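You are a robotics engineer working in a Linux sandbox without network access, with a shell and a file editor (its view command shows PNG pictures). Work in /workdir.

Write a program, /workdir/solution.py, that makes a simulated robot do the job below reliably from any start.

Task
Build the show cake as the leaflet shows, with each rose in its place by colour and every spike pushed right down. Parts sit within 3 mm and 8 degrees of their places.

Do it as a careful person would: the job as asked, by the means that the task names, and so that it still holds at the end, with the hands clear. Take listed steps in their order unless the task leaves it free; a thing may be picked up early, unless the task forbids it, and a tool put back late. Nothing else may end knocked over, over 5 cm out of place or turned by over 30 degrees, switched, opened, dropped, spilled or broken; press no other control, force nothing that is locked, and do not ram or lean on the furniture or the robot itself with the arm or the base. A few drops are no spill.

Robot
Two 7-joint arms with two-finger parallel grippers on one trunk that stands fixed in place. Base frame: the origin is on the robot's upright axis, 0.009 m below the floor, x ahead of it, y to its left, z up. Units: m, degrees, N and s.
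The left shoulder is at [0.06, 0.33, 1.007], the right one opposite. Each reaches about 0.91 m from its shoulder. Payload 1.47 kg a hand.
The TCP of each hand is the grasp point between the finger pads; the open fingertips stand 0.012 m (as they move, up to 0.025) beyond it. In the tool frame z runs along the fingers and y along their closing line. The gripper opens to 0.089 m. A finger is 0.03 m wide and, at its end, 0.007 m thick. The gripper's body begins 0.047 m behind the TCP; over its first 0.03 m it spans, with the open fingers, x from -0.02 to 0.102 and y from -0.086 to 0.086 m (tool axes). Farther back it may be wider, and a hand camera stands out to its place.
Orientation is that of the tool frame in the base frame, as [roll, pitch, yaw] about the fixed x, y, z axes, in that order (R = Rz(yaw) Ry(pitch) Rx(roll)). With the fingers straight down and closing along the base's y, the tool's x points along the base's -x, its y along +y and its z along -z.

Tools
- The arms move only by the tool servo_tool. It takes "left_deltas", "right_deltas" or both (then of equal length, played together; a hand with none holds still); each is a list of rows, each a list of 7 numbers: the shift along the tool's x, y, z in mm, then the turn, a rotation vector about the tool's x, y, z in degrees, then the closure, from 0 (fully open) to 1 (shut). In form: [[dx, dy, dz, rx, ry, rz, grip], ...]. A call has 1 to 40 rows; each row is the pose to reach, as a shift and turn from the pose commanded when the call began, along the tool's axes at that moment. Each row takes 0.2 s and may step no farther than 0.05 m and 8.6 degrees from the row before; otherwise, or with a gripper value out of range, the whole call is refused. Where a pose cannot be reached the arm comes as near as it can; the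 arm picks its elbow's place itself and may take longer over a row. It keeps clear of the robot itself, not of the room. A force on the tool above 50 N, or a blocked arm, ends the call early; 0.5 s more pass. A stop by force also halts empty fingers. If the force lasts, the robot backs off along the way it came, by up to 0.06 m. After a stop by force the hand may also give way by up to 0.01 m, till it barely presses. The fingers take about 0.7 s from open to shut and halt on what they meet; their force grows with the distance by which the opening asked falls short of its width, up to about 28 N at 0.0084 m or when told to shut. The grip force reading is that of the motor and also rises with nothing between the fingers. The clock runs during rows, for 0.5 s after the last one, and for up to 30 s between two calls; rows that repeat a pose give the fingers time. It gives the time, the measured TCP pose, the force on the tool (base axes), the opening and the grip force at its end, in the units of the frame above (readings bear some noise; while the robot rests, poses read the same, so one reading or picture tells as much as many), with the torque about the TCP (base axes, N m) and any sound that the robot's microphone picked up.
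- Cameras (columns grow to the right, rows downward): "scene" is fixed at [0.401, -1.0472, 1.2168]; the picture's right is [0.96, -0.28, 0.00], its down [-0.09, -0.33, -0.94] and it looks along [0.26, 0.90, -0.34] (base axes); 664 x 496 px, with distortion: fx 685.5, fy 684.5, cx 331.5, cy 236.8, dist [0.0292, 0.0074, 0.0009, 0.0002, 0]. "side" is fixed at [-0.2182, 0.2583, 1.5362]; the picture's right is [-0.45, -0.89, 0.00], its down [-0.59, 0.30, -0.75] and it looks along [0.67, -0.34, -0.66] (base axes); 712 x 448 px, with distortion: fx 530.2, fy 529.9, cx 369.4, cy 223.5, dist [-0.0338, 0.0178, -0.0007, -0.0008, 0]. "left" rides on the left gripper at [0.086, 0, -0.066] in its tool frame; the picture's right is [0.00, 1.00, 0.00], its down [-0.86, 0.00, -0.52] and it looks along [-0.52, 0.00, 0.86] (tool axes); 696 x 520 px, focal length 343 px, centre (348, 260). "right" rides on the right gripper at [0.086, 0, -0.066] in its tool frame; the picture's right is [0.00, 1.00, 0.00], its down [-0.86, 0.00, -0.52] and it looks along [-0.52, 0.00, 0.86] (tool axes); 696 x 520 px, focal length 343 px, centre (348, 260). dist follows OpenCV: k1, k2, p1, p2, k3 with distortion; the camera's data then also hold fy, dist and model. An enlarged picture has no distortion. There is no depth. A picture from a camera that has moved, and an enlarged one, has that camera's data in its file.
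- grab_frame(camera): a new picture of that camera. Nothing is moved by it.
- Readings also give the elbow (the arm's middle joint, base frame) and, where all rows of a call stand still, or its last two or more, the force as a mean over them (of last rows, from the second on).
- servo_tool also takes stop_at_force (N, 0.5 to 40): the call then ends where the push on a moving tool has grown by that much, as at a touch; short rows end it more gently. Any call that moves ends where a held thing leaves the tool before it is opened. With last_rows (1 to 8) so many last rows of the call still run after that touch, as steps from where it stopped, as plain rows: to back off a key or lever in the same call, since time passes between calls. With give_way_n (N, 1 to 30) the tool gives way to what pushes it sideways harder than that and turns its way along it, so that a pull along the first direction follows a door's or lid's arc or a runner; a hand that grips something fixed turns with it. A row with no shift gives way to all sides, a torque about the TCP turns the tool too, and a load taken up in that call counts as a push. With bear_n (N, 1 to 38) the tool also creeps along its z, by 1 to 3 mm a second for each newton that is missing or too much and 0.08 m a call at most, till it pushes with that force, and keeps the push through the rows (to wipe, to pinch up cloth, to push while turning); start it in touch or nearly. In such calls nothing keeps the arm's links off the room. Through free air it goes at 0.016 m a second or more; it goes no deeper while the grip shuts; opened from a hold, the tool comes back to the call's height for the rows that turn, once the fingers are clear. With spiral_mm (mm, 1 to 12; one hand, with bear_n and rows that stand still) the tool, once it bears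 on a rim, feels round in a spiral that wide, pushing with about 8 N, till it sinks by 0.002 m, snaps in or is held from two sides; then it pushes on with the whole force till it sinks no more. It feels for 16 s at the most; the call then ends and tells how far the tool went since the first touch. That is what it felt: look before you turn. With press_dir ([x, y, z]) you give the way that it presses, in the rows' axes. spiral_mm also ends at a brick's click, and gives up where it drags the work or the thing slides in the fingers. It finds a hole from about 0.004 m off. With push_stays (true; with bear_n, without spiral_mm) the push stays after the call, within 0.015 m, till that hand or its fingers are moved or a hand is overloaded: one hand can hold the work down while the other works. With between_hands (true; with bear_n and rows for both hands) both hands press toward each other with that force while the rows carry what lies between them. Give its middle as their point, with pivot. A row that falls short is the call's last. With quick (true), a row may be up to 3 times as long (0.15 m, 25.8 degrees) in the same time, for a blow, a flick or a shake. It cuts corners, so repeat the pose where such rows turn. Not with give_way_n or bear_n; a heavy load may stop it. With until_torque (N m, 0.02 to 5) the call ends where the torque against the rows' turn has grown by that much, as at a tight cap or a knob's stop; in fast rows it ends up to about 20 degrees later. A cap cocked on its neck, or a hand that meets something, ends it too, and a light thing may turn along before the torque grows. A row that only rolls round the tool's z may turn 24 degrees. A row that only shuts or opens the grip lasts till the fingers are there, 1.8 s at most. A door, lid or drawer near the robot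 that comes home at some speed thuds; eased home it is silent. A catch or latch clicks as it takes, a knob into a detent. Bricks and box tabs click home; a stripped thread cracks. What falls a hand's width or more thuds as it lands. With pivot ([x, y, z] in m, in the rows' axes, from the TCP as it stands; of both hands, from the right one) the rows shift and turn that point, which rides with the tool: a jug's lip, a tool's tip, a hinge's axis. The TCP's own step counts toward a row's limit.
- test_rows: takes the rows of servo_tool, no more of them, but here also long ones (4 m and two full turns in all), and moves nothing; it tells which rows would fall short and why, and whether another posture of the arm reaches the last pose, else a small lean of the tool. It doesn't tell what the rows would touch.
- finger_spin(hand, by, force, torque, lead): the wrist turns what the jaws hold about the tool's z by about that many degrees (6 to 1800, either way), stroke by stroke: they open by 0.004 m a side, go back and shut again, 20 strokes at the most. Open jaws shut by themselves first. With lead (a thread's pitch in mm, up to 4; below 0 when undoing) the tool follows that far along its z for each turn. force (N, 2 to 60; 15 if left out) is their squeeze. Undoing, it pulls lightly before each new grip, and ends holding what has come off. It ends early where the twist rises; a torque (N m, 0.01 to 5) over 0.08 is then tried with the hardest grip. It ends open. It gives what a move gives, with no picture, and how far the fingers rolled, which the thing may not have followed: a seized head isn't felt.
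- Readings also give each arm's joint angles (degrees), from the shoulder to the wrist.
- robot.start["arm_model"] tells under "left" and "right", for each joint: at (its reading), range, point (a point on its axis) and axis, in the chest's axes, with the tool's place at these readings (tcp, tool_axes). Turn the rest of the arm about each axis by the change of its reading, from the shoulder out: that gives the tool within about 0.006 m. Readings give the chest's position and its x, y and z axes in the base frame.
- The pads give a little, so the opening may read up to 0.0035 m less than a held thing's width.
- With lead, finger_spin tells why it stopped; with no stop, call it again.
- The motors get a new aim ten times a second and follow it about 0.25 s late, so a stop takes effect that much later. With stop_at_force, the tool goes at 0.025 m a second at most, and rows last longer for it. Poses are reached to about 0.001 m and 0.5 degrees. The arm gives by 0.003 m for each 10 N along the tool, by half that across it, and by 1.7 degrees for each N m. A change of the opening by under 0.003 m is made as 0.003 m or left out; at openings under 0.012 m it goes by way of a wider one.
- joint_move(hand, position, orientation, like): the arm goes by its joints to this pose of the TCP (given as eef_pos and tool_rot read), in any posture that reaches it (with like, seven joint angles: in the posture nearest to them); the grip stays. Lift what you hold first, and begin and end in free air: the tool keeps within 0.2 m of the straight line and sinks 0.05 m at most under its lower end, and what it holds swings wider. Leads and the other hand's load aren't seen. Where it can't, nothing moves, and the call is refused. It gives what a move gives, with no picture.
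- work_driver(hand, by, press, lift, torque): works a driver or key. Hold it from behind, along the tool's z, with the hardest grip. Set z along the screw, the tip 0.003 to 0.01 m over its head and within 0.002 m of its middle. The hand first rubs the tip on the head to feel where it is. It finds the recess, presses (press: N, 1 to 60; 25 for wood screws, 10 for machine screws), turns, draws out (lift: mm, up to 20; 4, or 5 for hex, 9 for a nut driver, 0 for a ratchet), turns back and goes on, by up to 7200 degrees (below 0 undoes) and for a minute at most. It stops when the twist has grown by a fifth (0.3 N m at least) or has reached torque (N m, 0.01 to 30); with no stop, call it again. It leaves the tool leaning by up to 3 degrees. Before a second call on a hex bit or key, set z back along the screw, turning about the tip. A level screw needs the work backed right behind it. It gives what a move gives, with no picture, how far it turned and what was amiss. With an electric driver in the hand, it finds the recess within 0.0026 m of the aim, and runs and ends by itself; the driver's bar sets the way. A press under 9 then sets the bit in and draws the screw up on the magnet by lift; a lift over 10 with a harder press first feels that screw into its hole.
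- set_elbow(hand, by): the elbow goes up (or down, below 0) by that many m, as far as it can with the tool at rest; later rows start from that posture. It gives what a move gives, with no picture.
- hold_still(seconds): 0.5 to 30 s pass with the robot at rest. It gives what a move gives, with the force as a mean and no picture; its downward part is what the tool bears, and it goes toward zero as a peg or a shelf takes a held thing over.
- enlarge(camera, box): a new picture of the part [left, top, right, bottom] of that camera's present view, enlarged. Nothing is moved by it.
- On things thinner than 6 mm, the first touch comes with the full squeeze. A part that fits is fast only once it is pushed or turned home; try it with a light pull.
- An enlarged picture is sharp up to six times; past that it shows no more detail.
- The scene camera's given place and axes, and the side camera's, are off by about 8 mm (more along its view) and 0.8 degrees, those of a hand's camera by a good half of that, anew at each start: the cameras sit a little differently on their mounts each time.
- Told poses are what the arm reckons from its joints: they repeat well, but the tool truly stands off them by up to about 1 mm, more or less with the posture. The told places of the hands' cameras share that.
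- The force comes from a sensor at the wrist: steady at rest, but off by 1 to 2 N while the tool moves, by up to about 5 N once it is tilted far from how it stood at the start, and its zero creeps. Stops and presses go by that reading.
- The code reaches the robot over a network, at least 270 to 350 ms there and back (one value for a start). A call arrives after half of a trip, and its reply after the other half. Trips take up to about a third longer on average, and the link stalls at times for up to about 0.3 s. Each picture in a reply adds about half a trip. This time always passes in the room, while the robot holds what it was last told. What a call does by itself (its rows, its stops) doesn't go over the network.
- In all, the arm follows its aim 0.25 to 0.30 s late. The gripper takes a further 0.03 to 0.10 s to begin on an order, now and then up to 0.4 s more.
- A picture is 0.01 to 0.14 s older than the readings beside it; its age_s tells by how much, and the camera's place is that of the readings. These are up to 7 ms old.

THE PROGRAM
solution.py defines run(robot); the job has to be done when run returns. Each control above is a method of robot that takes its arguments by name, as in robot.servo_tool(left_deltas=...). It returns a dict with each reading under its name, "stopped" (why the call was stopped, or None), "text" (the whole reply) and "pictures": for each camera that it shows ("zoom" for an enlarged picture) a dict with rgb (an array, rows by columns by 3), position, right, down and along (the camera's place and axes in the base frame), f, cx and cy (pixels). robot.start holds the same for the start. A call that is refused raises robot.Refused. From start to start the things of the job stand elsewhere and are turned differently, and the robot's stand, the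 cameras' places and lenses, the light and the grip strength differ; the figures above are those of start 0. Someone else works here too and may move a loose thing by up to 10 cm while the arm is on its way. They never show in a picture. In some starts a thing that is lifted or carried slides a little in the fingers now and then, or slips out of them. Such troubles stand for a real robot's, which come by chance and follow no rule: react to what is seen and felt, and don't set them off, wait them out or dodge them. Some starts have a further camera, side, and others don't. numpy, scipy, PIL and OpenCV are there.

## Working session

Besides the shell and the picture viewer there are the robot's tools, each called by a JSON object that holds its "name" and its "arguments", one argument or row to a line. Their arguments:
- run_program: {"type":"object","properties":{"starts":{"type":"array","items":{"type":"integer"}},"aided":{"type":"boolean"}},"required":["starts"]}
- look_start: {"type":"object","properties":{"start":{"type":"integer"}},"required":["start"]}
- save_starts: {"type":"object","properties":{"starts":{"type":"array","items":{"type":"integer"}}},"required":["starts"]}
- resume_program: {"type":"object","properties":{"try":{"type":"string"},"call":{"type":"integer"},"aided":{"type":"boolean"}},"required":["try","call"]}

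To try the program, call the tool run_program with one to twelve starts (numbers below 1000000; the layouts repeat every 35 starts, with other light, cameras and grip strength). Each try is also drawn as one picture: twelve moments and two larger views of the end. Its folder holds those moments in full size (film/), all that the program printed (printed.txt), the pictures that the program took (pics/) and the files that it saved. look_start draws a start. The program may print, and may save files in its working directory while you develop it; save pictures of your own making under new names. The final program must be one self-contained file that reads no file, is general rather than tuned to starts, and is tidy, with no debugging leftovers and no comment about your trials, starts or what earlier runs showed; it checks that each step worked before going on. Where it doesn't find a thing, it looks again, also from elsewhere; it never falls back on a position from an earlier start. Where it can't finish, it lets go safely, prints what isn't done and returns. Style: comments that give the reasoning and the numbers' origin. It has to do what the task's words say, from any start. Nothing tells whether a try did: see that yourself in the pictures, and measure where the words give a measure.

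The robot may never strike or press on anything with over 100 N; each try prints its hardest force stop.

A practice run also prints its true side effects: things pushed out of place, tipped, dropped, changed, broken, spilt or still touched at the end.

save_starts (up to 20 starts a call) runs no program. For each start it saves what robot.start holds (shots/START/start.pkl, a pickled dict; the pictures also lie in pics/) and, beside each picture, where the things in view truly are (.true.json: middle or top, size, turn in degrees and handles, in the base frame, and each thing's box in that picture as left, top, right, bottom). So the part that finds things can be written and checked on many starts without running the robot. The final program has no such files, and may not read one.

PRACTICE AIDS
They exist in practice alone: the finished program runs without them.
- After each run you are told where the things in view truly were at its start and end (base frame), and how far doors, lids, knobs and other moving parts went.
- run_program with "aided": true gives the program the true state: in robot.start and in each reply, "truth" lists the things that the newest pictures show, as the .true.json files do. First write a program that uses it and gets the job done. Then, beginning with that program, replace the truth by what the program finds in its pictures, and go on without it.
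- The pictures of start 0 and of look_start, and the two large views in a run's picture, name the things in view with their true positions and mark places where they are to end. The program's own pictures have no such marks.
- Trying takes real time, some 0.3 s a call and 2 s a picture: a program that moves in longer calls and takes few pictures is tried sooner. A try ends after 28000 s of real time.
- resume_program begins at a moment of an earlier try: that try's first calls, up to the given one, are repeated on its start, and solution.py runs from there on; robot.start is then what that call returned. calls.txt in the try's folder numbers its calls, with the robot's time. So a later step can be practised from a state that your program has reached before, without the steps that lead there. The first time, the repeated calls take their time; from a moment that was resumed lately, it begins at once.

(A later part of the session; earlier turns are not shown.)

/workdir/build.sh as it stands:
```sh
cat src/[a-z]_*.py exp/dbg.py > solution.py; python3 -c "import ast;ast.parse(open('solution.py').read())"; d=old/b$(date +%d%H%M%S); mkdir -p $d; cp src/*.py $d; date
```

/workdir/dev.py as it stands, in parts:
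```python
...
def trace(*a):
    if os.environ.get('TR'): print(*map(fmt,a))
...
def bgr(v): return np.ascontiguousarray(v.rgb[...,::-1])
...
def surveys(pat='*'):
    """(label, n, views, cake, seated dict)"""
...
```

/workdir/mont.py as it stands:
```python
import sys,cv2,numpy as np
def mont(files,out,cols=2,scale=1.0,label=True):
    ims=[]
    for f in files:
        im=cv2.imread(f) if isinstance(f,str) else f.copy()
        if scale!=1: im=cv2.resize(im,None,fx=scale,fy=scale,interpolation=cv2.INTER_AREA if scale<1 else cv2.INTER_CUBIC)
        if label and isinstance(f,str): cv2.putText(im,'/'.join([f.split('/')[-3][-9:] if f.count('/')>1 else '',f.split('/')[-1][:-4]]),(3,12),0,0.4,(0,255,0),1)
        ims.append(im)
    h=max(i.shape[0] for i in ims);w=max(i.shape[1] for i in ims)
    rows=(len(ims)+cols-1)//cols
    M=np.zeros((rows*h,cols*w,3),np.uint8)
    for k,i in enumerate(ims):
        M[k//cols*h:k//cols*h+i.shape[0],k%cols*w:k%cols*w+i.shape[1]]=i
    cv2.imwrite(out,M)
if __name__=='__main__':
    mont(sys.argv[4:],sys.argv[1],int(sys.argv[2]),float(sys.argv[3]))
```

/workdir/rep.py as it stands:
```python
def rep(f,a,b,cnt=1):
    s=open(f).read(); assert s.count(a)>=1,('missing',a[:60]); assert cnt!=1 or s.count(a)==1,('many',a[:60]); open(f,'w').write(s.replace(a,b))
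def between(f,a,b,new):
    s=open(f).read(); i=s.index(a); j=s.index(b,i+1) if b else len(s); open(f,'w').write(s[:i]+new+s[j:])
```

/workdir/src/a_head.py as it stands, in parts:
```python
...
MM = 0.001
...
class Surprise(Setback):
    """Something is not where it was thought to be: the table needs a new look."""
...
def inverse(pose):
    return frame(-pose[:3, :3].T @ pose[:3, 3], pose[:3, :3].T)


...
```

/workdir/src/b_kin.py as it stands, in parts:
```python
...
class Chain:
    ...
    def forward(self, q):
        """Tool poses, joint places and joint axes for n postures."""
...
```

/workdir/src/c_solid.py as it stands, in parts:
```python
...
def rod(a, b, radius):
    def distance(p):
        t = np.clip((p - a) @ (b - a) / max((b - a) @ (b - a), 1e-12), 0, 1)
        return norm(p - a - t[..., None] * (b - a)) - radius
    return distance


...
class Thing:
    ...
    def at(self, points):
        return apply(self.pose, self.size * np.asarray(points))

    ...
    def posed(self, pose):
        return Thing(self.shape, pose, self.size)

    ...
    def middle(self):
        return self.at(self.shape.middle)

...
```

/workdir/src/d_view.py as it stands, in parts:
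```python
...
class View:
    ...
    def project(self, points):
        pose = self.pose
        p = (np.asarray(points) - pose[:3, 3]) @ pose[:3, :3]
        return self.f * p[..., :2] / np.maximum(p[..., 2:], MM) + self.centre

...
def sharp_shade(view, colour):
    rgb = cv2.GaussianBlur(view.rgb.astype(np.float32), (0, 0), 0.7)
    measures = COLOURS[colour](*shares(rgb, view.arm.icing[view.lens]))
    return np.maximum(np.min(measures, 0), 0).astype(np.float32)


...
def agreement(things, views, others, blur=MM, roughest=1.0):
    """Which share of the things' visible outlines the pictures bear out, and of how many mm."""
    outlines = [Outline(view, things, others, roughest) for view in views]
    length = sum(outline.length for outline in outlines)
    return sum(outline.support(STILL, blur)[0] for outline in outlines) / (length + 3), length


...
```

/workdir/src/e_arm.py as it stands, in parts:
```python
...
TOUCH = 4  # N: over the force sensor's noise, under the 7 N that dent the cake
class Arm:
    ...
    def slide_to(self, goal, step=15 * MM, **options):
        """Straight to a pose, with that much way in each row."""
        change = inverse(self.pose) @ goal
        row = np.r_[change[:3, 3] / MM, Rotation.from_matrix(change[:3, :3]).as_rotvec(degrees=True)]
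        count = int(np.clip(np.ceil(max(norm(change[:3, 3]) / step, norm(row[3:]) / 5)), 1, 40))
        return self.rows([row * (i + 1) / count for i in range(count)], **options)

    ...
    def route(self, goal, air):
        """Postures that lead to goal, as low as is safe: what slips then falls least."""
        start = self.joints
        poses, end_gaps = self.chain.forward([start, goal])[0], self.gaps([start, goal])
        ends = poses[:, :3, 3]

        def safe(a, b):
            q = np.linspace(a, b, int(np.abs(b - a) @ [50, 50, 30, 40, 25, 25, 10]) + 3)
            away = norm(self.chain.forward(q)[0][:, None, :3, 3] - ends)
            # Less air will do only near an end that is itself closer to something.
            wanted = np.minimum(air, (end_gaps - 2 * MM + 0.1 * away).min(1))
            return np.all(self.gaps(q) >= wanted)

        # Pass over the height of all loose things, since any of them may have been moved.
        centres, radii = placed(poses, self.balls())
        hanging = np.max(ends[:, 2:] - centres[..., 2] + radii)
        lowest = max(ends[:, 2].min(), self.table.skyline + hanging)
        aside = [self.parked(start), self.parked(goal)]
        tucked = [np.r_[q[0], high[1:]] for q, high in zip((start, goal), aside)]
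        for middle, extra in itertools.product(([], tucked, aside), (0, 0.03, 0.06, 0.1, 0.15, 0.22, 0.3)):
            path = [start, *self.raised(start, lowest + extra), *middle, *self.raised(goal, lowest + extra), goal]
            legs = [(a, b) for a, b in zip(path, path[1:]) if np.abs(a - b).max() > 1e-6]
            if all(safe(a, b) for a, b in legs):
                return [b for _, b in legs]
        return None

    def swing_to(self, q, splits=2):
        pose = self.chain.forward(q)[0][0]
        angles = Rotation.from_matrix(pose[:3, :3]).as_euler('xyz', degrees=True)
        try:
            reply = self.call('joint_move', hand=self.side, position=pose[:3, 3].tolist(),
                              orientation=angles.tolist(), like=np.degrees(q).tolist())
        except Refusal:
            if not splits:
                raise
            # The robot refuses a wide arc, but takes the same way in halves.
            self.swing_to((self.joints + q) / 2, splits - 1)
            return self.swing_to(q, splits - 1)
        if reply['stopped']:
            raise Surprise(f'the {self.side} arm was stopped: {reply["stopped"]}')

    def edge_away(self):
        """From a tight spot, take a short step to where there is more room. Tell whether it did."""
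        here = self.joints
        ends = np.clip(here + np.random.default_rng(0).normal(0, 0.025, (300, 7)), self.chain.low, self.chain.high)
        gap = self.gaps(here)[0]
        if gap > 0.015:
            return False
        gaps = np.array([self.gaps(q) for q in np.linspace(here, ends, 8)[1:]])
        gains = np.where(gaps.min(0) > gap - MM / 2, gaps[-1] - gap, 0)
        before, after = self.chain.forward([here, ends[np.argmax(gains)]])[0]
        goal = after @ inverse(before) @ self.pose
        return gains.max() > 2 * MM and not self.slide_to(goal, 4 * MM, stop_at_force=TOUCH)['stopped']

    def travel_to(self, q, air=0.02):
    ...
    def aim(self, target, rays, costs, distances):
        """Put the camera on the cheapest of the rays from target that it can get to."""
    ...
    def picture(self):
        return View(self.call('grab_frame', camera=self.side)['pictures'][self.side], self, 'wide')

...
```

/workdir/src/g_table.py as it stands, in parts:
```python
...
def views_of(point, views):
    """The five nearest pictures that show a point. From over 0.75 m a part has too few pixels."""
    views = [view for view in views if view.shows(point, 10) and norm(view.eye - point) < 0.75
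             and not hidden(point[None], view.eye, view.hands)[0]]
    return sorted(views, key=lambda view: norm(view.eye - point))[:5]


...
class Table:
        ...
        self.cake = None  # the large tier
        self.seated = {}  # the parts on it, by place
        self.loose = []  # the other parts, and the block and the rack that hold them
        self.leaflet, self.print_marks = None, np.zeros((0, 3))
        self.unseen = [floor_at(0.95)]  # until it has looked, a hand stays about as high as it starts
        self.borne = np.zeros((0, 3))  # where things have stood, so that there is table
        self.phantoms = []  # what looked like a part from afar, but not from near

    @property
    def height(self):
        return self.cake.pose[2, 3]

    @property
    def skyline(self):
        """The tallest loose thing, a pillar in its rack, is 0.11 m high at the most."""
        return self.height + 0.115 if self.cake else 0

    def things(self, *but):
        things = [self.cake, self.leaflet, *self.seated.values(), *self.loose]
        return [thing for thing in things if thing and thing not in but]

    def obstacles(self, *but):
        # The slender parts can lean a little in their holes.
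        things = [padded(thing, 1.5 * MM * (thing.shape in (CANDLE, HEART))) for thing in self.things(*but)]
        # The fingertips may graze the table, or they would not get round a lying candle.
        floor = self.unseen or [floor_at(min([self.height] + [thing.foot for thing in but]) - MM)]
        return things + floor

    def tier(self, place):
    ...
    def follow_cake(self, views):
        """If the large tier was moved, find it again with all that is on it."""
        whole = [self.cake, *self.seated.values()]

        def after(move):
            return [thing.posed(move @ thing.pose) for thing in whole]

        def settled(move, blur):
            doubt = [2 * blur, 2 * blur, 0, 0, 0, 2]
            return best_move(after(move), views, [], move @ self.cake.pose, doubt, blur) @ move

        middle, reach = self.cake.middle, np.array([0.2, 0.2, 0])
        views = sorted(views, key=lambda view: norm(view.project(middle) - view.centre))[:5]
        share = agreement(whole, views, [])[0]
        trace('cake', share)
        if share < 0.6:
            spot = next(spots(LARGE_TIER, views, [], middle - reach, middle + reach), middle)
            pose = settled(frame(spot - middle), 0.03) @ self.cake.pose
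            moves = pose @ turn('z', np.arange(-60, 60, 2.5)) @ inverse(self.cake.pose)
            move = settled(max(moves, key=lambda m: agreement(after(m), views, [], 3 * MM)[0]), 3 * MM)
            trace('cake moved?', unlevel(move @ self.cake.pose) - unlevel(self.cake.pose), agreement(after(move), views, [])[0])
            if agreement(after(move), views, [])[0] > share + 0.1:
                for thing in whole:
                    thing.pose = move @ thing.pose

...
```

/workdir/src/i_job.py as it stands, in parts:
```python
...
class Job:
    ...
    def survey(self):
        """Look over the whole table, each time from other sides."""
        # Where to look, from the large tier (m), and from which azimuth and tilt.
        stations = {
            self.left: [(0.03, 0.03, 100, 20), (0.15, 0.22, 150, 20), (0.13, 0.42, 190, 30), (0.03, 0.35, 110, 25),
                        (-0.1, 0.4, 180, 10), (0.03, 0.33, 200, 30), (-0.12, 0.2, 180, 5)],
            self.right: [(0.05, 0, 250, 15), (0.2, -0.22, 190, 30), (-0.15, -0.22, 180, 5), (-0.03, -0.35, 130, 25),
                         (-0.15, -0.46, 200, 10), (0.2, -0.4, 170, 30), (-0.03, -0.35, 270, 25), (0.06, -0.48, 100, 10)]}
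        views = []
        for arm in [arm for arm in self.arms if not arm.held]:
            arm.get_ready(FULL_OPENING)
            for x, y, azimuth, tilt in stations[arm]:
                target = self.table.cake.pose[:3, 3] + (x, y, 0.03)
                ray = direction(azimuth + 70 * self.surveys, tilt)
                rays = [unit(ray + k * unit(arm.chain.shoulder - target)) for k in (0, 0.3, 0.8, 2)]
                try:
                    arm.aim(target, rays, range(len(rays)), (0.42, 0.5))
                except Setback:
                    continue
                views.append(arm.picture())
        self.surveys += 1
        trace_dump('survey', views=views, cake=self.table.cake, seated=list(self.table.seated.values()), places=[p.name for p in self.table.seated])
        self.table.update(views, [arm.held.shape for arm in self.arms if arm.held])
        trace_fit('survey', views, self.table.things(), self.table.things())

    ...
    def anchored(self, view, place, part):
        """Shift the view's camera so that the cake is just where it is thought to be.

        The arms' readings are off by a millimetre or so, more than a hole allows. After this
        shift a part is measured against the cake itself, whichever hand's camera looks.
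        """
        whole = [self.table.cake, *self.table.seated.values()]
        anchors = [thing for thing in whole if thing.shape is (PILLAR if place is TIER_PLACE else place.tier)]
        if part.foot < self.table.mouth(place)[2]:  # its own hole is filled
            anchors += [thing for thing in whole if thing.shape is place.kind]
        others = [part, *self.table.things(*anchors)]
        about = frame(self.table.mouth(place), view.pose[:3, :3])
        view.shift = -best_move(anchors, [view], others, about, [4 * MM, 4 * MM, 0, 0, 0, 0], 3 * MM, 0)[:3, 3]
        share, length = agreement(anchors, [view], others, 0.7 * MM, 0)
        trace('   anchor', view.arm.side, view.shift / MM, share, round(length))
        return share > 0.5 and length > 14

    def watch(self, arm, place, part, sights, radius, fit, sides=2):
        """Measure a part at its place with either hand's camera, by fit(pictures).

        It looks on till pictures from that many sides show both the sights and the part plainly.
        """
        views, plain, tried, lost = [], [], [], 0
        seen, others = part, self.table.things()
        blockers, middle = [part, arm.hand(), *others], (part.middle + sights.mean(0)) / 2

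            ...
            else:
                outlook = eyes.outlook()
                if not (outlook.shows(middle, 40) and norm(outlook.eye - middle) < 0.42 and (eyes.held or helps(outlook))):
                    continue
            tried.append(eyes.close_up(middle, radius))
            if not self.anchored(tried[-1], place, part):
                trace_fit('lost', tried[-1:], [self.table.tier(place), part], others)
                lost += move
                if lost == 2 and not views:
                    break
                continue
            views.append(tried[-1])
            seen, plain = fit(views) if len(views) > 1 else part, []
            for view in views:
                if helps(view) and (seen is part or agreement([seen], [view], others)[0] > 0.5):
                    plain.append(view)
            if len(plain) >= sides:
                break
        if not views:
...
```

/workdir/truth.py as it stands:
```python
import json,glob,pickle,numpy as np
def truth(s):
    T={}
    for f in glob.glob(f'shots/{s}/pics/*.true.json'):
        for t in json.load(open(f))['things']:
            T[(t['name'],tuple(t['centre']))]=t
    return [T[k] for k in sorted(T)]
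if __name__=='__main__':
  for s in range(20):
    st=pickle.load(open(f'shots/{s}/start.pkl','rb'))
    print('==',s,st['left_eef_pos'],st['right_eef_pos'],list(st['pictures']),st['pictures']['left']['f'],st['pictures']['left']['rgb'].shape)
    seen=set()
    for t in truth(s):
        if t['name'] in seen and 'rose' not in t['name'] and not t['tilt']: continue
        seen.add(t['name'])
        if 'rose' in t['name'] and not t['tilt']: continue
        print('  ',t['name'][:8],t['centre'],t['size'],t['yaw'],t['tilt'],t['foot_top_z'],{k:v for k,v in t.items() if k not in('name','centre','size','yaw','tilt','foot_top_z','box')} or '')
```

```bash
cd /workdir && cat > e1.py <<'E'
from rep import *
f='src/g_table.py'
rep(f,'''    @property
    def skyline(self):
        """The tallest loose thing, a pillar in its rack, is 0.11 m high at the most."""
        return self.height + 0.115 if self.cake else 0
''','''    @property
    def built(self):
        return [self.cake, *self.seated.values()]

    def skyline(self, a, b):
        """How high things may stand on the way from a to b, should one have been moved by 0.1 m."""
        if not self.cake:
            return 0
        tops = [self.height + 0.115]  # the tallest loose thing is a pillar in its rack
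        if rod(a[:2], b[:2], 0.28)(self.cake.middle[:2]) < 0:  # with half a hand and half a small tier
            tops += [thing.at(thing.shape.corners)[:, 2].max() + 8 * MM for thing in self.built]
        return max(tops)
''')
rep(f,'''        whole = [self.cake, *self.seated.values()]

        def after(move):
            return [thing.posed(move @ thing.pose) for thing in whole]
''','''        def after(move):
            return [thing.posed(move @ thing.pose) for thing in self.built]
''')
rep(f,"agreement(whole, views, [])","agreement(self.built, views, [])")
rep(f,"for thing in whole:","for thing in self.built:")
f='src/e_arm.py'
rep(f,"        # Pass over the height of all loose things, since any of them may have been moved.\n","")
rep(f,"self.table.skyline + hanging","self.table.skyline(*ends) + hanging")
rep(f,'''    def swing_to(self, q, splits=2):
        pose = self.chain.forward(q)[0][0]
''','''    def feel_to(self, q):
        """Go straight to a nearby posture, and back if something is in the way. Tell whether it got there."""
        start, (before, after) = self.pose, self.chain.forward([self.joints, q])[0]
        if self.slide_to(after @ inverse(before) @ start, 4 * MM, stop_at_force=TOUCH)['stopped']:
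            self.slide_to(start, 6 * MM)
            return False
        return True

    def swing_to(self, q, splits=2):
        pose = self.chain.forward(q)[0][0]
        change = pose - self.pose
        if self.held and change[2, 3] < -0.01 and np.abs(change[:3, :3]).max() < 0.02:
            # A load goes down among things by feel.
            if not self.feel_to(q):
                raise Surprise(f'something is in the way of the {self.held.shape.name}')
            return
''')
rep(f,'''            self.swing_to((self.joints + q) / 2, splits - 1)
            return self.swing_to(q, splits - 1)
''','''            self.swing_to((self.joints + q) / 2, splits - 1)
            self.swing_to(q, splits - 1)
            return
''')
rep(f,'''        before, after = self.chain.forward([here, ends[np.argmax(gains)]])[0]
        goal = after @ inverse(before) @ self.pose
        return gains.max() > 2 * MM and not self.slide_to(goal, 4 * MM, stop_at_force=TOUCH)['stopped']
''','''        return gains.max() > 2 * MM and self.feel_to(ends[np.argmax(gains)])
''')
f='src/i_job.py'
rep(f,"        whole = [self.table.cake, *self.table.seated.values()]\n","        whole = self.table.built\n")
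rep(f,"""                if lost == 2 and not views:
                    break
""","""                if not views and (lost == 2 or self.cake_gone(eyes)):
                    break
""")
rep(f,"""    def watch(self""",'''    def cake_gone(self, arm):
        """Whether a wide picture shows that, so that no hand need go near to find out."""
        share, length = agreement(self.table.built, [arm.picture()], [arm.carried] if arm.held else [], 2 * MM)
        trace('gone?', share, length)
        return share < 0.25 and length > 150

    def watch(self''')
rep(f,"""                try:
                    arm.aim(target, rays, range(len(rays)), (0.42, 0.5))
""","""                distance = max(0.42, self.table.skyline(target, target) - target[2] + 0.2)
                try:
                    arm.aim(target, rays, range(len(rays)), (distance, distance + 0.08))
""")
E
python3 e1.py; sh build.sh; grep -c "^lost" runs/016*/log.txt | tr '\n' ' '; cat > st.py <<'E'
import re,glob,sys,collections
import numpy as np
C=collections.defaultdict(lambda:collections.Counter())
for f in sorted(glob.glob('runs/%s/log.txt'%sys.argv[1])):
    k=None;first=True
    for l in open(f):
        if l.startswith('plan') and 'NONE' not in l: k=[w for w in('relay','rose','pillar','tier','heart','candle') if w in l][0];C[k]['n']+=1;first=True;name=l[5:14]
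        m=re.match(r'   depth (\S+) of (\S+)',l)
        if m:
            d,full=map(float,m.groups())
            if d<6: C[k]['miss1' if first else 'missN']+=1; first and print(f[5:-8],name,l.strip()[:40])
            elif d<full-2.5: C[k]['stuck']+=1
            first=False
        if l.startswith('pressed'): C[k]['press']+=1
        if l.startswith('lost'): C[k]['lost']+=1
for k,v in C.items(): print(k,dict(v))
E
python3 st.py '01[56]*'
```

```text
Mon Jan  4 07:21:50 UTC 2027
runs/016_start35/log.txt:6 runs/016_start36/log.txt:1 runs/016_start37/log.txt:2 runs/016_start40/log.txt:6 runs/016_start43/log.txt:3 runs/016_start49/log.txt:1 runs/016_start51/log.txt:3 runs/016_start53/log.txt:1 runs/016_start79/log.txt:7 runs/016_start9/log.txt:5 015_start12 candle 1  depth 0.79 of 16.72 [-0.3 0.7] [-1.0 -1.
015_start12 candle 4  depth 3.97 of 16.72 [-0.1 0.5] [-1.2 -1.
015_start15 candle 1  depth 4.40 of 17.11 [0.2 0.2] [-0.1 -0.1
015_start38 candle 1  depth 4.39 of 17.44 [-0.1 -0.6] [-0.5 0.
015_start39 candle 4  depth -0.28 of 16.47 [0.7 -0.2] [-0.8 0.
015_start41 candle 4  depth 2.81 of 16.48 [-0.2 0.1] [-0.1 0.0
015_start42 candle 1  depth 3.33 of 16.25 [0.1 -0.2] [-0.3 0.2
015_start9 candle 3  depth 3.56 of 12.21 [-0.4 -0.7] [0.0 -1.
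016_start37 rose 5 (p depth -0.51 of 15.29 [1.0 -0.3] [0.1 0.1
016_start37 candle 1  depth 3.30 of 15.95 [0.4 -0.7] [-0.5 -0.
016_start40 candle 2  depth 3.74 of 17.37 [0.1 0.1] [-0.7 0.3 
016_start43 candle 4  depth -0.42 of 16.15 [0.8 0.3] [0.2 0.5 
016_start9 candle 2  depth -0.45 of 17.21 [-0.9 0.6] [0.3 -1.
rose {'n': 104, 'stuck': 7, 'press': 7, 'lost': 14, 'miss1': 1}
pillar {'n': 80, 'lost': 15, 'press': 1}
tier {'n': 22, 'lost': 34}
heart {'n': 20}
candle {'n': 79, 'stuck': 23, 'press': 27, 'miss1': 12, 'lost': 10, 'missN': 28}
relay {'n': 5}
```

{"name": "run_program", "arguments": {
  "starts": [44,46,47,48,50,52,73,74,76,78]
}}

```text
start 44: the program ran to its end; ended at 1547 s after 734 calls; force stops 0; side effects: none; picture: runs/017_start44/film.png
truly, at the start (base frame, m): large cake tier middle [0.579, 0.021, 0.778], turned -85.0 degrees; cake pillar middle [0.661, 0.403, 0.79], turned -98.0 degrees; cake pillar middle [0.653, 0.351, 0.79], turned -98.0 degrees; cake pillar middle [0.646, 0.3, 0.79], turned -98.0 degrees; cake pillar middle [0.638, 0.248, 0.79], turned -98.0 degrees; pink rose middle [0.443, -0.299, 0.744], turned 66.0 degrees; red rose middle [0.391, -0.133, 0.754], turned -8.0 degrees; yellow rose middle [0.504, -0.517, 0.744], turned -170.0 degrees; red rose middle [0.557, -0.328, 0.768], turned 119.0 degrees; pink rose middle [0.559, -0.265, 0.768], turned -171.0 degrees; small cake tier middle [0.446, 0.322, 0.781], turned -134.0 degrees; cake candle middle [0.618, -0.22, 0.792], turned -91.0 degrees; cake candle middle [0.617, -0.272, 0.792], turned -91.0 degrees; cake candle middle [0.616, -0.324, 0.792], turned -91.0 degrees; cake candle middle [0.615, -0.376, 0.792], turned -91.0 degrees; heart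 topper middle [0.668, 0.455, 0.785], turned -98.0 degrees
truly, at the end (base frame, m): large cake tier middle [0.579, 0.021, 0.778], turned -85.0 degrees; cake pillar middle [0.526, 0.066, 0.847], turned -102.0 degrees; cake pillar middle [0.534, -0.031, 0.847], turned -103.0 degrees; cake pillar middle [0.623, 0.075, 0.847], turned -113.0 degrees; cake pillar middle [0.632, -0.023, 0.847], turned -84.0 degrees; pink rose middle [0.518, 0.109, 0.824], turned -165.0 degrees; red rose middle [0.482, 0.066, 0.824], turned -130.0 degrees; yellow rose middle [0.473, 0.012, 0.824], turned -155.0 degrees; red rose middle [0.491, -0.039, 0.824], turned 124.0 degrees; pink rose middle [0.534, -0.076, 0.824], turned -146.0 degrees; small cake tier middle [0.579, 0.022, 0.935], turned -174.0 degrees; cake candle middle [0.616, 0.026, 0.98], turned 83.0 degrees; cake candle middle [0.583, -0.015, 0.98], turned 34.0 degrees; cake candle middle [0.575, 0.059, 0.981], turned -146.0 degrees; cake candle middle [0.542, 0.019, 0.98], turned -45.0 degrees; heart topper middle [0.579, 0.021, 1.0], turned -85.0 degrees
Setback: the cake is not where it was seen.
Setback: the part for the small tier is nowhere to be seen.
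The cake is built.

start 46: the program ran to its end; ended at 1466 s after 654 calls; force stops 0; side effects: none; picture: runs/017_start46/film.png
truly, at the start (base frame, m): large cake tier middle [0.567, 0.049, 0.778], turned -79.0 degrees; cake pillar middle [0.7, 0.422, 0.789], turned -60.0 degrees; cake pillar middle [0.725, 0.38, 0.789], turned -60.0 degrees; cake pillar middle [0.749, 0.338, 0.789], turned -60.0 degrees; cake pillar middle [0.774, 0.296, 0.789], turned -60.0 degrees; pink rose middle [0.469, -0.262, 0.746], turned 154.0 degrees; red rose middle [0.389, -0.181, 0.756], turned 102.0 degrees; yellow rose middle [0.448, -0.371, 0.756], turned 172.0 degrees; red rose middle [0.639, -0.356, 0.756], turned 108.0 degrees; pink rose middle [0.615, -0.209, 0.769], turned -168.0 degrees; small cake tier middle [0.494, 0.414, 0.781], turned 35.0 degrees; cake candle middle [0.668, -0.163, 0.791], turned -88.0 degrees; cake candle middle [0.669, -0.212, 0.791], turned -88.0 degrees; cake candle middle [0.671, -0.26, 0.791], turned -88.0 degrees; cake candle middle [0.673, -0.309, 0.791], turned -88.0 degrees; heart topper middle [0.675, 0.464, 0.784], turned -60.0 degrees
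truly, at the end (base frame, m): large cake tier middle [0.567, 0.048, 0.778], turned -79.0 degrees; cake pillar middle [0.514, 0.084, 0.842], turned -128.0 degrees; cake pillar middle [0.621, 0.013, 0.842], turned -120.0 degrees; cake pillar middle [0.603, 0.102, 0.842], turned -47.0 degrees; cake pillar middle [0.532, -0.005, 0.842], turned -120.0 degrees; pink rose middle [0.502, 0.123, 0.821], turned 146.0 degrees; red rose middle [0.473, 0.08, 0.821], turned -114.0 degrees; yellow rose middle [0.47, 0.029, 0.821], turned 170.0 degrees; red rose middle [0.492, -0.017, 0.821], turned 130.0 degrees; pink rose middle [0.535, -0.046, 0.821], turned -166.0 degrees; small cake tier middle [0.568, 0.049, 0.924], turned 11.0 degrees; cake candle middle [0.602, 0.056, 0.966], turned 53.0 degrees; cake candle middle [0.575, 0.014, 0.966], turned -37.0 degrees; cake candle middle [0.561, 0.083, 0.966], turned 152.0 degrees; cake candle middle [0.534, 0.042, 0.966], turned 3.0 degrees; heart topper middle [0.568, 0.049, 0.985], turned -80.0 degrees
The cake is built.

start 47: the program ran to its end; ended at 1516 s after 726 calls; force stops 0; side effects: none; picture: runs/017_start47/film.png
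truly, at the start (base frame, m): large cake tier middle [0.443, -0.032, 0.771], turned -93.0 degrees; cake pillar middle [0.572, 0.315, 0.782], turned -101.0 degrees; cake pillar middle [0.562, 0.265, 0.782], turned -101.0 degrees; cake pillar middle [0.553, 0.215, 0.782], turned -101.0 degrees; cake pillar middle [0.543, 0.165, 0.782], turned -101.0 degrees; pink rose middle [0.34, -0.321, 0.76], turned -96.0 degrees; red rose middle [0.347, -0.26, 0.76], turned -26.0 degrees; yellow rose middle [0.334, -0.381, 0.76], turned 44.0 degrees; red rose middle [0.394, -0.357, 0.76], turned 114.0 degrees; pink rose middle [0.58, -0.323, 0.737], turned 13.0 degrees; small cake tier middle [0.4, 0.227, 0.773], turned -7.0 degrees; cake candle middle [0.462, -0.257, 0.784], turned -96.0 degrees; cake candle middle [0.457, -0.307, 0.784], turned -96.0 degrees; cake candle middle [0.451, -0.358, 0.784], turned -96.0 degrees; cake candle middle [0.446, -0.409, 0.784], turned -96.0 degrees; heart topper middle [0.582, 0.365, 0.777], turned -101.0 degrees
truly, at the end (base frame, m): large cake tier middle [0.443, -0.032, 0.771], turned -93.0 degrees; cake pillar middle [0.398, 0.017, 0.837], turned -179.0 degrees; cake pillar middle [0.393, -0.078, 0.837], turned -104.0 degrees; cake pillar middle [0.493, 0.013, 0.837], turned -105.0 degrees; cake pillar middle [0.488, -0.082, 0.837], turned -144.0 degrees; pink rose middle [0.387, -0.12, 0.815], turned -87.0 degrees; red rose middle [0.35, -0.08, 0.815], turned 21.0 degrees; yellow rose middle [0.339, -0.028, 0.815], turned 74.0 degrees; red rose middle [0.355, 0.024, 0.815], turned 121.0 degrees; pink rose middle [0.395, 0.06, 0.815], turned -41.0 degrees; small cake tier middle [0.444, -0.033, 0.923], turned -3.0 degrees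; cake candle middle [0.479, -0.035, 0.967], turned 20.0 degrees; cake candle middle [0.408, -0.032, 0.967], turned 22.0 degrees; cake candle middle [0.442, -0.069, 0.967], turned 140.0 degrees; cake candle middle [0.445, 0.004, 0.967], turned -28.0 degrees; heart topper middle [0.443, -0.033, 0.987], turned -94.0 degrees
Setback: the cake is not where it was seen.
The cake is built.

start 48: the program ran to its end; ended at 1465 s after 663 calls; force stops 0; side effects: none; picture: runs/017_start48/film.png
truly, at the start (base frame, m): large cake tier middle [0.498, -0.061, 0.769], turned -98.0 degrees; cake pillar middle [0.6, 0.322, 0.781], turned -83.0 degrees; cake pillar middle [0.607, 0.269, 0.781], turned -83.0 degrees; cake pillar middle [0.614, 0.217, 0.781], turned -83.0 degrees; cake pillar middle [0.62, 0.164, 0.781], turned -83.0 degrees; pink rose middle [0.432, -0.336, 0.758], turned -121.0 degrees; red rose middle [0.529, -0.259, 0.758], turned 100.0 degrees; yellow rose middle [0.399, -0.39, 0.758], turned 19.0 degrees; red rose middle [0.466, -0.394, 0.758], turned 89.0 degrees; pink rose middle [0.572, -0.427, 0.744], turned -146.0 degrees; small cake tier middle [0.409, 0.244, 0.771], turned -75.0 degrees; cake candle middle [0.575, -0.33, 0.783], turned -121.0 degrees; cake candle middle [0.547, -0.375, 0.783], turned -121.0 degrees; cake candle middle [0.52, -0.42, 0.783], turned -121.0 degrees; cake candle middle [0.492, -0.466, 0.783], turned -121.0 degrees; heart topper middle [0.593, 0.375, 0.776], turned -83.0 degrees
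truly, at the end (base frame, m): large cake tier middle [0.498, -0.061, 0.769], turned -98.0 degrees; cake pillar middle [0.442, -0.103, 0.838], turned -173.0 degrees; cake pillar middle [0.456, -0.005, 0.838], turned -151.0 degrees; cake pillar middle [0.54, -0.117, 0.838], turned -140.0 degrees; cake pillar middle [0.554, -0.019, 0.838], turned -120.0 degrees; pink rose middle [0.457, 0.039, 0.815], turned -39.0 degrees; red rose middle [0.398, -0.101, 0.815], turned 114.0 degrees; yellow rose middle [0.39, -0.046, 0.815], turned 80.0 degrees; red rose middle [0.413, 0.006, 0.815], turned -169.0 degrees; pink rose middle [0.431, -0.147, 0.815], turned -143.0 degrees; small cake tier middle [0.499, -0.061, 0.927], turned -98.0 degrees; cake candle middle [0.461, -0.055, 0.974], turned -10.0 degrees; cake candle middle [0.504, -0.023, 0.974], turned 111.0 degrees; cake candle middle [0.536, -0.066, 0.974], turned 12.0 degrees; cake candle middle [0.493, -0.098, 0.975], turned -53.0 degrees; heart topper middle [0.499, -0.061, 0.994], turned -98.0 degrees
The cake is built.

start 50: the program ran to its end; ended at 2135 s after 996 calls; force stops 0; side effects: none; picture: runs/017_start50/film.png
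truly, at the start (base frame, m): large cake tier middle [0.548, -0.055, 0.769], turned -82.0 degrees; cake pillar middle [0.608, 0.341, 0.781], turned -55.0 degrees; cake pillar middle [0.638, 0.298, 0.781], turned -55.0 degrees; cake pillar middle [0.668, 0.256, 0.781], turned -55.0 degrees; cake pillar middle [0.697, 0.213, 0.781], turned -55.0 degrees; pink rose middle [0.505, -0.389, 0.735], turned 158.0 degrees; red rose middle [0.501, -0.209, 0.739], turned -104.0 degrees; yellow rose middle [0.571, -0.598, 0.745], turned -144.0 degrees; red rose middle [0.666, -0.411, 0.759], turned 99.0 degrees; pink rose middle [0.688, -0.353, 0.759], turned 169.0 degrees; small cake tier middle [0.399, 0.289, 0.772], turned 143.0 degrees; cake candle middle [0.76, -0.331, 0.783], turned -111.0 degrees; cake candle middle [0.741, -0.379, 0.783], turned -111.0 degrees; cake candle middle [0.722, -0.428, 0.783], turned -111.0 degrees; cake candle middle [0.703, -0.476, 0.783], turned -111.0 degrees; heart topper middle [0.579, 0.384, 0.776], turned -55.0 degrees
truly, at the end (base frame, m): large cake tier middle [0.548, -0.055, 0.769], turned -82.0 degrees; cake pillar middle [0.494, -0.013, 0.837], turned -58.0 degrees; cake pillar middle [0.589, 0.0, 0.837], turned -117.0 degrees; cake pillar middle [0.507, -0.109, 0.837], turned -58.0 degrees; cake pillar middle [0.603, -0.096, 0.837], turned -98.0 degrees; pink rose middle [0.483, 0.029, 0.815], turned -108.0 degrees; red rose middle [0.45, -0.015, 0.815], turned 152.0 degrees; yellow rose middle [0.443, -0.07, 0.815], turned 43.0 degrees; red rose middle [0.465, -0.12, 0.815], turned 94.0 degrees; pink rose middle [0.509, -0.153, 0.815], turned -165.0 degrees; small cake tier middle [0.548, -0.054, 0.925], turned 98.0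 degrees; cake candle middle [0.552, -0.09, 0.971], turned -9.0 degrees; cake candle middle [0.584, -0.048, 0.97], turned -113.0 degrees; cake candle middle [0.543, -0.017, 0.97], turned -145.0 degrees; cake candle middle [0.511, -0.058, 0.97], turned -64.0 degrees; heart topper middle [0.548, -0.054, 0.99], turned -86.0 degrees
Setback: the part for rose 3 (yellow rose) is nowhere to be seen.
Setback: the part for rose 3 (yellow rose) is nowhere to be seen.
Setback: the part for rose 3 (yellow rose) is nowhere to be seen.
Setback: the part for rose 3 (yellow rose) is nowhere to be seen.
Setback: the yellow rose is not where it was seen.
Setback: the yellow rose is not where it was seen.
Setback: the part for rose 3 (yellow rose) is nowhere to be seen.
Setback: the part for rose 3 (yellow rose) is nowhere to be seen.
Setback: the yellow rose is not where it was seen.
The cake is built.

start 52: the program ran to its end; ended at 1772 s after 851 calls; force stops 0; side effects: none; picture: runs/017_start52/film.png
truly, at the start (base frame, m): large cake tier middle [0.503, -0.261, 0.765], turned -104.0 degrees; cake pillar middle [0.654, 0.081, 0.777], turned -97.0 degrees; cake pillar middle [0.648, 0.03, 0.777], turned -97.0 degrees; cake pillar middle [0.641, -0.021, 0.777], turned -97.0 degrees; cake pillar middle [0.635, -0.072, 0.777], turned -97.0 degrees; pink rose middle [0.268, -0.587, 0.732], turned -36.0 degrees; red rose middle [0.318, -0.402, 0.731], turned 71.0 degrees; yellow rose middle [0.275, -0.633, 0.731], turned -124.0 degrees; red rose middle [0.455, -0.612, 0.755], turned 130.0 degrees; pink rose middle [0.444, -0.552, 0.755], turned -160.0 degrees; small cake tier middle [0.458, 0.061, 0.768], turned 100.0 degrees; cake candle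 middle [0.492, -0.496, 0.778], turned -80.0 degrees; cake candle middle [0.501, -0.546, 0.778], turned -80.0 degrees; cake candle middle [0.511, -0.597, 0.778], turned -80.0 degrees; cake candle middle [0.52, -0.647, 0.778], turned -80.0 degrees; heart topper middle [0.66, 0.132, 0.772], turned -97.0 degrees
truly, at the end (base frame, m): large cake tier middle [0.504, -0.261, 0.765], turned -104.0 degrees; cake pillar middle [0.469, -0.204, 0.832], turned -100.0 degrees; cake pillar middle [0.539, -0.32, 0.832], turned -72.0 degrees; cake pillar middle [0.561, -0.226, 0.832], turned -144.0 degrees; cake pillar middle [0.446, -0.296, 0.832], turned -110.0 degrees; pink rose middle [0.475, -0.161, 0.81], turned 121.0 degrees; red rose middle [0.428, -0.189, 0.81], turned 133.0 degrees; yellow rose middle [0.402, -0.237, 0.81], turned -88.0 degrees; red rose middle [0.403, -0.29, 0.81], turned 137.0 degrees; pink rose middle [0.432, -0.337, 0.81], turned -151.0 degrees; small cake tier middle [0.504, -0.262, 0.919], turned 76.0 degrees; cake candle middle [0.54, -0.271, 0.964], turned -94.0 degrees; cake candle middle [0.496, -0.297, 0.964], turned 126.0 degrees; cake candle middle [0.513, -0.226, 0.963], turned -24.0 degrees; cake candle middle [0.469, -0.253, 0.964], turned 97.0 degrees; heart topper middle [0.505, -0.262, 0.983], turned -104.0 degrees
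Setback: the part for rose 3 (yellow rose) is nowhere to be seen.
Setback: the part for rose 3 (yellow rose) is nowhere to be seen.
Setback: the part for rose 3 (yellow rose) is nowhere to be seen.
Setback: the part for rose 3 (yellow rose) is nowhere to be seen.
Setback: the part for rose 3 (yellow rose) is nowhere to be seen.
The cake is built.

start 73: the program ran to its end; ended at 1357 s after 649 calls; force stops 0; side effects: none; picture: runs/017_start73/film.png
truly, at the start (base frame, m): large cake tier middle [0.559, -0.109, 0.782], turned -100.0 degrees; cake pillar middle [0.68, 0.288, 0.794], turned -94.0 degrees; cake pillar middle [0.676, 0.235, 0.794], turned -94.0 degrees; cake pillar middle [0.672, 0.182, 0.794], turned -94.0 degrees; cake pillar middle [0.669, 0.129, 0.794], turned -94.0 degrees; pink rose middle [0.374, -0.381, 0.758], turned -75.0 degrees; red rose middle [0.399, -0.365, 0.751], turned -81.0 degrees; yellow rose middle [0.484, -0.557, 0.758], turned 101.0 degrees; red rose middle [0.539, -0.465, 0.771], turned 109.0 degrees; pink rose middle [0.55, -0.402, 0.771], turned 179.0 degrees; small cake tier middle [0.5, 0.19, 0.785], turned 42.0 degrees; cake candle middle [0.618, -0.367, 0.796], turned -101.0 degrees; cake candle middle [0.608, -0.419, 0.796], turned -101.0 degrees; cake candle middle [0.598, -0.471, 0.796], turned -101.0 degrees; cake candle middle [0.588, -0.523, 0.796], turned -101.0 degrees; heart topper middle [0.683, 0.34, 0.789], turned -94.0 degrees
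truly, at the end (base frame, m): large cake tier middle [0.559, -0.109, 0.782], turned -100.0 degrees; cake pillar middle [0.52, -0.051, 0.852], turned -164.0 degrees; cake pillar middle [0.502, -0.149, 0.852], turned -93.0 degrees; cake pillar middle [0.617, -0.069, 0.852], turned -44.0 degrees; cake pillar middle [0.599, -0.166, 0.852], turned -114.0 degrees; pink rose middle [0.49, -0.192, 0.829], turned -25.0 degrees; red rose middle [0.476, -0.039, 0.829], turned 145.0 degrees; yellow rose middle [0.453, -0.089, 0.829], turned 102.0 degrees; red rose middle [0.458, -0.146, 0.829], turned 110.0 degrees; pink rose middle [0.523, -0.007, 0.829], turned -101.0 degrees; small cake tier middle [0.561, -0.109, 0.941], turned -10.0 degrees; cake candle middle [0.598, -0.116, 0.987], turned -99.0 degrees; cake candle middle [0.567, -0.072, 0.987], turned -1.0 degrees; cake candle middle [0.554, -0.146, 0.987], turned -179.0 degrees; cake candle middle [0.523, -0.102, 0.988], turned -62.0 degrees; heart topper middle [0.561, -0.109, 1.008], turned -100.0 degrees
The cake is built.

start 74: the program ran to its end; ended at 1460 s after 694 calls; force stops 0; side effects: none; picture: runs/017_start74/film.png
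truly, at the start (base frame, m): large cake tier middle [0.532, 0.005, 0.779], turned 11.0 degrees; cake pillar middle [0.696, 0.383, 0.791], turned -74.0 degrees; cake pillar middle [0.71, 0.335, 0.791], turned -74.0 degrees; cake pillar middle [0.724, 0.287, 0.791], turned -74.0 degrees; cake pillar middle [0.738, 0.239, 0.791], turned -74.0 degrees; pink rose middle [0.435, -0.34, 0.756], turned -59.0 degrees; red rose middle [0.429, -0.268, 0.756], turned 114.0 degrees; yellow rose middle [0.528, -0.466, 0.756], turned -120.0 degrees; red rose middle [0.601, -0.523, 0.75], turned -155.0 degrees; pink rose middle [0.563, -0.265, 0.769], turned -166.0 degrees; small cake tier middle [0.5, 0.331, 0.782], turned -9.0 degrees; cake candle middle [0.615, -0.216, 0.792], turned -86.0 degrees; cake candle middle [0.619, -0.266, 0.792], turned -86.0 degrees; cake candle middle [0.623, -0.315, 0.792], turned -86.0 degrees; cake candle middle [0.627, -0.365, 0.792], turned -86.0 degrees; heart topper middle [0.682, 0.431, 0.786], turned -74.0 degrees
truly, at the end (base frame, m): large cake tier middle [0.532, 0.005, 0.779], turned 12.0 degrees; cake pillar middle [0.477, 0.04, 0.845], turned -149.0 degrees; cake pillar middle [0.496, -0.051, 0.845], turned -151.0 degrees; cake pillar middle [0.569, 0.06, 0.845], turned -122.0 degrees; cake pillar middle [0.588, -0.032, 0.845], turned -83.0 degrees; pink rose middle [0.629, -0.027, 0.823], turned -94.0 degrees; red rose middle [0.6, -0.071, 0.823], turned 145.0 degrees; yellow rose middle [0.553, -0.095, 0.823], turned -121.0 degrees; red rose middle [0.501, -0.092, 0.823], turned 176.0 degrees; pink rose middle [0.457, -0.063, 0.823], turned -134.0 degrees; small cake tier middle [0.533, 0.004, 0.928], turned -78.0 degrees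; cake candle middle [0.568, 0.011, 0.972], turned -113.0 degrees; cake candle middle [0.54, -0.031, 0.972], turned -112.0 degrees; cake candle middle [0.526, 0.039, 0.972], turned -113.0 degrees; cake candle middle [0.498, -0.003, 0.973], turned 147.0 degrees; heart topper middle [0.533, 0.004, 0.991], turned -168.0 degrees
Setback: the red rose has been moved.
Setback: the small tier stands proud.
The cake is built.

start 76: the program ran to its end; ended at 1498 s after 720 calls; force stops 0; side effects: none; picture: runs/017_start76/film.png
truly, at the start (base frame, m): large cake tier middle [0.514, -0.063, 0.765], turned -77.0 degrees; cake pillar middle [0.633, 0.319, 0.777], turned -46.0 degrees; cake pillar middle [0.668, 0.283, 0.777], turned -46.0 degrees; cake pillar middle [0.703, 0.247, 0.777], turned -46.0 degrees; cake pillar middle [0.738, 0.211, 0.777], turned -46.0 degrees; pink rose middle [0.633, -0.334, 0.755], turned -106.0 degrees; red rose middle [0.601, -0.262, 0.742], turned 55.0 degrees; yellow rose middle [0.48, -0.407, 0.742], turned -52.0 degrees; red rose middle [0.679, -0.379, 0.755], turned 104.0 degrees; pink rose middle [0.714, -0.244, 0.755], turned -88.0 degrees; small cake tier middle [0.412, 0.335, 0.768], turned 139.0 degrees; cake candle middle [0.761, -0.292, 0.778], turned -106.0 degrees; cake candle middle [0.748, -0.341, 0.778], turned -106.0 degrees; cake candle middle [0.734, -0.389, 0.778], turned -106.0 degrees; cake candle middle [0.72, -0.437, 0.778], turned -106.0 degrees; heart topper middle [0.599, 0.355, 0.771], turned -46.0 degrees
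truly, at the end (base frame, m): large cake tier middle [0.514, -0.063, 0.765], turned -77.0 degrees; cake pillar middle [0.458, -0.028, 0.831], turned -92.0 degrees; cake pillar middle [0.57, -0.099, 0.831], turned -43.0 degrees; cake pillar middle [0.549, -0.007, 0.831], turned -84.0 degrees; cake pillar middle [0.479, -0.119, 0.831], turned -74.0 degrees; pink rose middle [0.445, 0.012, 0.809], turned -22.0 degrees; red rose middle [0.439, -0.132, 0.809], turned 59.0 degrees; yellow rose middle [0.414, -0.086, 0.809], turned 30.0 degrees; red rose middle [0.417, -0.033, 0.809], turned 106.0 degrees; pink rose middle [0.484, -0.161, 0.809], turned -91.0 degrees; small cake tier middle [0.514, -0.064, 0.915], turned 103.0 degrees; cake candle middle [0.548, -0.056, 0.959], turned 37.0 degrees; cake candle middle [0.521, -0.101, 0.959], turned 1.0 degrees; cake candle middle [0.479, -0.072, 0.959], turned -140.0 degrees; cake candle middle [0.506, -0.029, 0.958], turned -114.0 degrees; heart topper middle [0.514, -0.064, 0.978], turned -78.0 degrees
The cake is built.

start 78: the program ran to its end; ended at 1300 s after 635 calls; force stops 0; side effects: none; picture: runs/017_start78/film.png
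truly, at the start (base frame, m): large cake tier middle [0.581, -0.031, 0.779], turned -67.0 degrees; cake pillar middle [0.528, 0.336, 0.79], turned -93.0 degrees; cake pillar middle [0.525, 0.287, 0.79], turned -93.0 degrees; cake pillar middle [0.523, 0.238, 0.79], turned -93.0 degrees; cake pillar middle [0.52, 0.189, 0.79], turned -93.0 degrees; pink rose middle [0.56, -0.325, 0.769], turned -75.0 degrees; red rose middle [0.545, -0.268, 0.769], turned -5.0 degrees; yellow rose middle [0.628, -0.444, 0.757], turned 102.0 degrees; red rose middle [0.671, -0.443, 0.747], turned -79.0 degrees; pink rose middle [0.719, -0.265, 0.757], turned -2.0 degrees; small cake tier middle [0.371, 0.26, 0.782], turned -75.0 degrees; cake candle middle [0.647, -0.226, 0.792], turned -75.0 degrees; cake candle middle [0.66, -0.273, 0.792], turned -75.0 degrees; cake candle middle [0.672, -0.32, 0.792], turned -75.0 degrees; cake candle middle [0.685, -0.368, 0.792], turned -75.0 degrees; heart topper middle [0.531, 0.385, 0.785], turned -93.0 degrees
truly, at the end (base frame, m): large cake tier middle [0.581, -0.031, 0.779], turned -67.0 degrees; cake pillar middle [0.522, -0.007, 0.843], turned -160.0 degrees; cake pillar middle [0.557, -0.091, 0.843], turned 179.0 degrees; cake pillar middle [0.606, 0.029, 0.843], turned -70.0 degrees; cake pillar middle [0.641, -0.055, 0.843], turned -100.0 degrees; pink rose middle [0.502, 0.029, 0.822], turned -1.0 degrees; red rose middle [0.482, -0.019, 0.822], turned 48.0 degrees; yellow rose middle [0.49, -0.07, 0.822], turned -171.0 degrees; red rose middle [0.521, -0.111, 0.822], turned -22.0 degrees; pink rose middle [0.569, -0.13, 0.822], turned -8.0 degrees; small cake tier middle [0.582, -0.031, 0.925], turned -67.0 degrees;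 cake candle middle [0.614, -0.016, 0.968], turned 27.0 degrees; cake candle middle [0.596, -0.063, 0.968], turned -112.0 degrees; cake candle middle [0.569, 0.002, 0.968], turned 28.0 degrees; cake candle middle [0.55, -0.044, 0.968], turned 26.0 degrees; heart topper middle [0.582, -0.031, 0.987], turned -68.0 degrees
The cake is built.
```

```bash
cd /workdir; for s in 50 52; do ls runs/017_start$s/d*survey.pkl | cut -d/ -f3 | tr '\n' ' '; echo; grep "spot yellow\|found yellow\|doubtful\|inspect.*yellow" runs/017_start$s/log.txt | awk '$0~/found|doubtful|inspect/ || $(NF-1)>0.28' | cut -c1-110 | head -24; done; cat > t4.py <<'E'
from dev import *
ims=[]
for run,p in(('017_start50',[0.571,-0.598,0.745]),('017_start52',[0.275,-0.633,0.731])):
    p=np.array(p)
    for lab,n,V,cake,seated in list(surveys(run))[:1]:
        W=views_of(p,V);print(lab,len(W),cake.pose[:3,3])
        for v in (W+W+W+W)[:4]:
            u=v.project(p).astype(int);pad=lambda a:cv2.copyMakeBorder(a,60,60,60,60,0)[u[1]:u[1]+120,u[0]:u[0]+120]
            a=pad(bgr(v));b=pad(np.uint8(np.clip(sharp_shade(v,'gold')*50,0,255)));ims.append(cv2.resize(np.vstack([a,np.dstack([b]*3)]),None,fx=1.3,fy=1.3))
cv2.imwrite('v/a.jpg',np.hstack(ims))
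E
timeout 300 python3 t4.py
```

```text
d073_survey.pkl d243_survey.pkl d277_survey.pkl d311_survey.pkl d345_survey.pkl d387_survey.pkl d425_survey.pkl d459_survey.pkl d493_survey.pkl d535_survey.pkl 
   spot yellow rose [0.529 -0.123 0.952] 62 0.33 249
   spot yellow rose [0.529 -0.124 0.952] 61 0.32 249
   spot yellow rose [0.261 0.295 0.707] 9 0.31 557
   spot yellow rose [0.255 0.285 0.706] 33 0.29 498
   spot yellow rose [0.257 0.285 0.708] 25 0.30 500
   spot yellow rose [0.571 -0.598 0.743] 137 0.49 816
   spot yellow rose [0.571 -0.598 0.743] 138 0.49 825
doubtful yellow rose [0.571 -0.598 0.743] 138
inspect @349 yellow rose r:0.48/165 r:0.29/159 [-1.5 -0.3 3.8] 137.65 133.43
inspect @351 yellow rose r:0.46/158 r:0.33/156 r:0.25/152 [0.4 2.3 -1.5] 137.65 122.19
inspect @353 yellow rose r:0.45/165 r:0.22/160 r:0.20/160 r:0.56/165 [0.4 0.0 2.0] 137.65 134.67
   spot yellow rose [0.659 -0.034 0.998] 60 0.35 131
   spot yellow rose [0.661 -0.035 0.997] 57 0.36 134
doubtful candle [0.761 -0.333 0.783] 1
doubtful yellow rose [0.661 -0.035 0.997] 57
inspect @391 yellow rose r:0.27/148 r:0.19/134 [8.3 -13.0 3.5] 57.34 15.62
doubtful candle [0.701 -0.478 0.787] 4
   spot yellow rose [0.260 0.305 0.708] 12 0.32 589
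   spot yellow rose [0.259 0.307 0.706] 7 0.32 567
   spot yellow rose [0.257 0.299 0.704] 2 0.32 546
   spot yellow rose [0.248 0.299 0.704] 43 0.36 464
doubtful yellow rose [0.248 0.299 0.704] 43
inspect @501 yellow rose l:0.17/137 l:0.01/106 [-6.9 6.9 41.3] 43.48 10.88
   spot yellow rose [0.571 -0.598 0.744] 136 0.50 817
d077_survey.pkl d235_survey.pkl d269_survey.pkl d303_survey.pkl d337_survey.pkl d371_survey.pkl 
   spot yellow rose [0.459 -0.225 0.982] 26 0.29 391
   spot yellow rose [0.375 0.107 0.726] 13 0.29 475
   spot yellow rose [0.495 -0.305 0.960] 10 0.29 278
   spot yellow rose [0.499 -0.305 0.965] 41 0.31 269
   spot yellow rose [0.368 0.088 0.726] 15 0.29 444
   spot yellow rose [0.367 0.086 0.726] 16 0.29 484
   spot yellow rose [0.367 0.086 0.726] 15 0.29 482
   spot yellow rose [0.366 0.086 0.726] 18 0.29 492
doubtful pillar [0.655 0.082 0.775] 3
doubtful pillar [0.642 -0.021 0.777] 5
doubtful pillar [0.649 0.031 0.777] 3
   spot yellow rose [0.276 -0.634 0.730] 59 0.55 702
found yellow rose [0.276 -0.634 0.730] 59 0.55
inspect @377 yellow rose r:0.47/146 r:0.58/165 [0.239 0.998 1.094] 58.61 58.04
inspect @381 yellow rose r:0.44/144 r:0.59/168 r:0.45/163 [0.273 0.615 1.104] 58.61 59.14
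017_start50/d073 5 [ 0.548 -0.055  0.724]
017_start52/d077 4 [ 0.504 -0.262  0.72 ]
```

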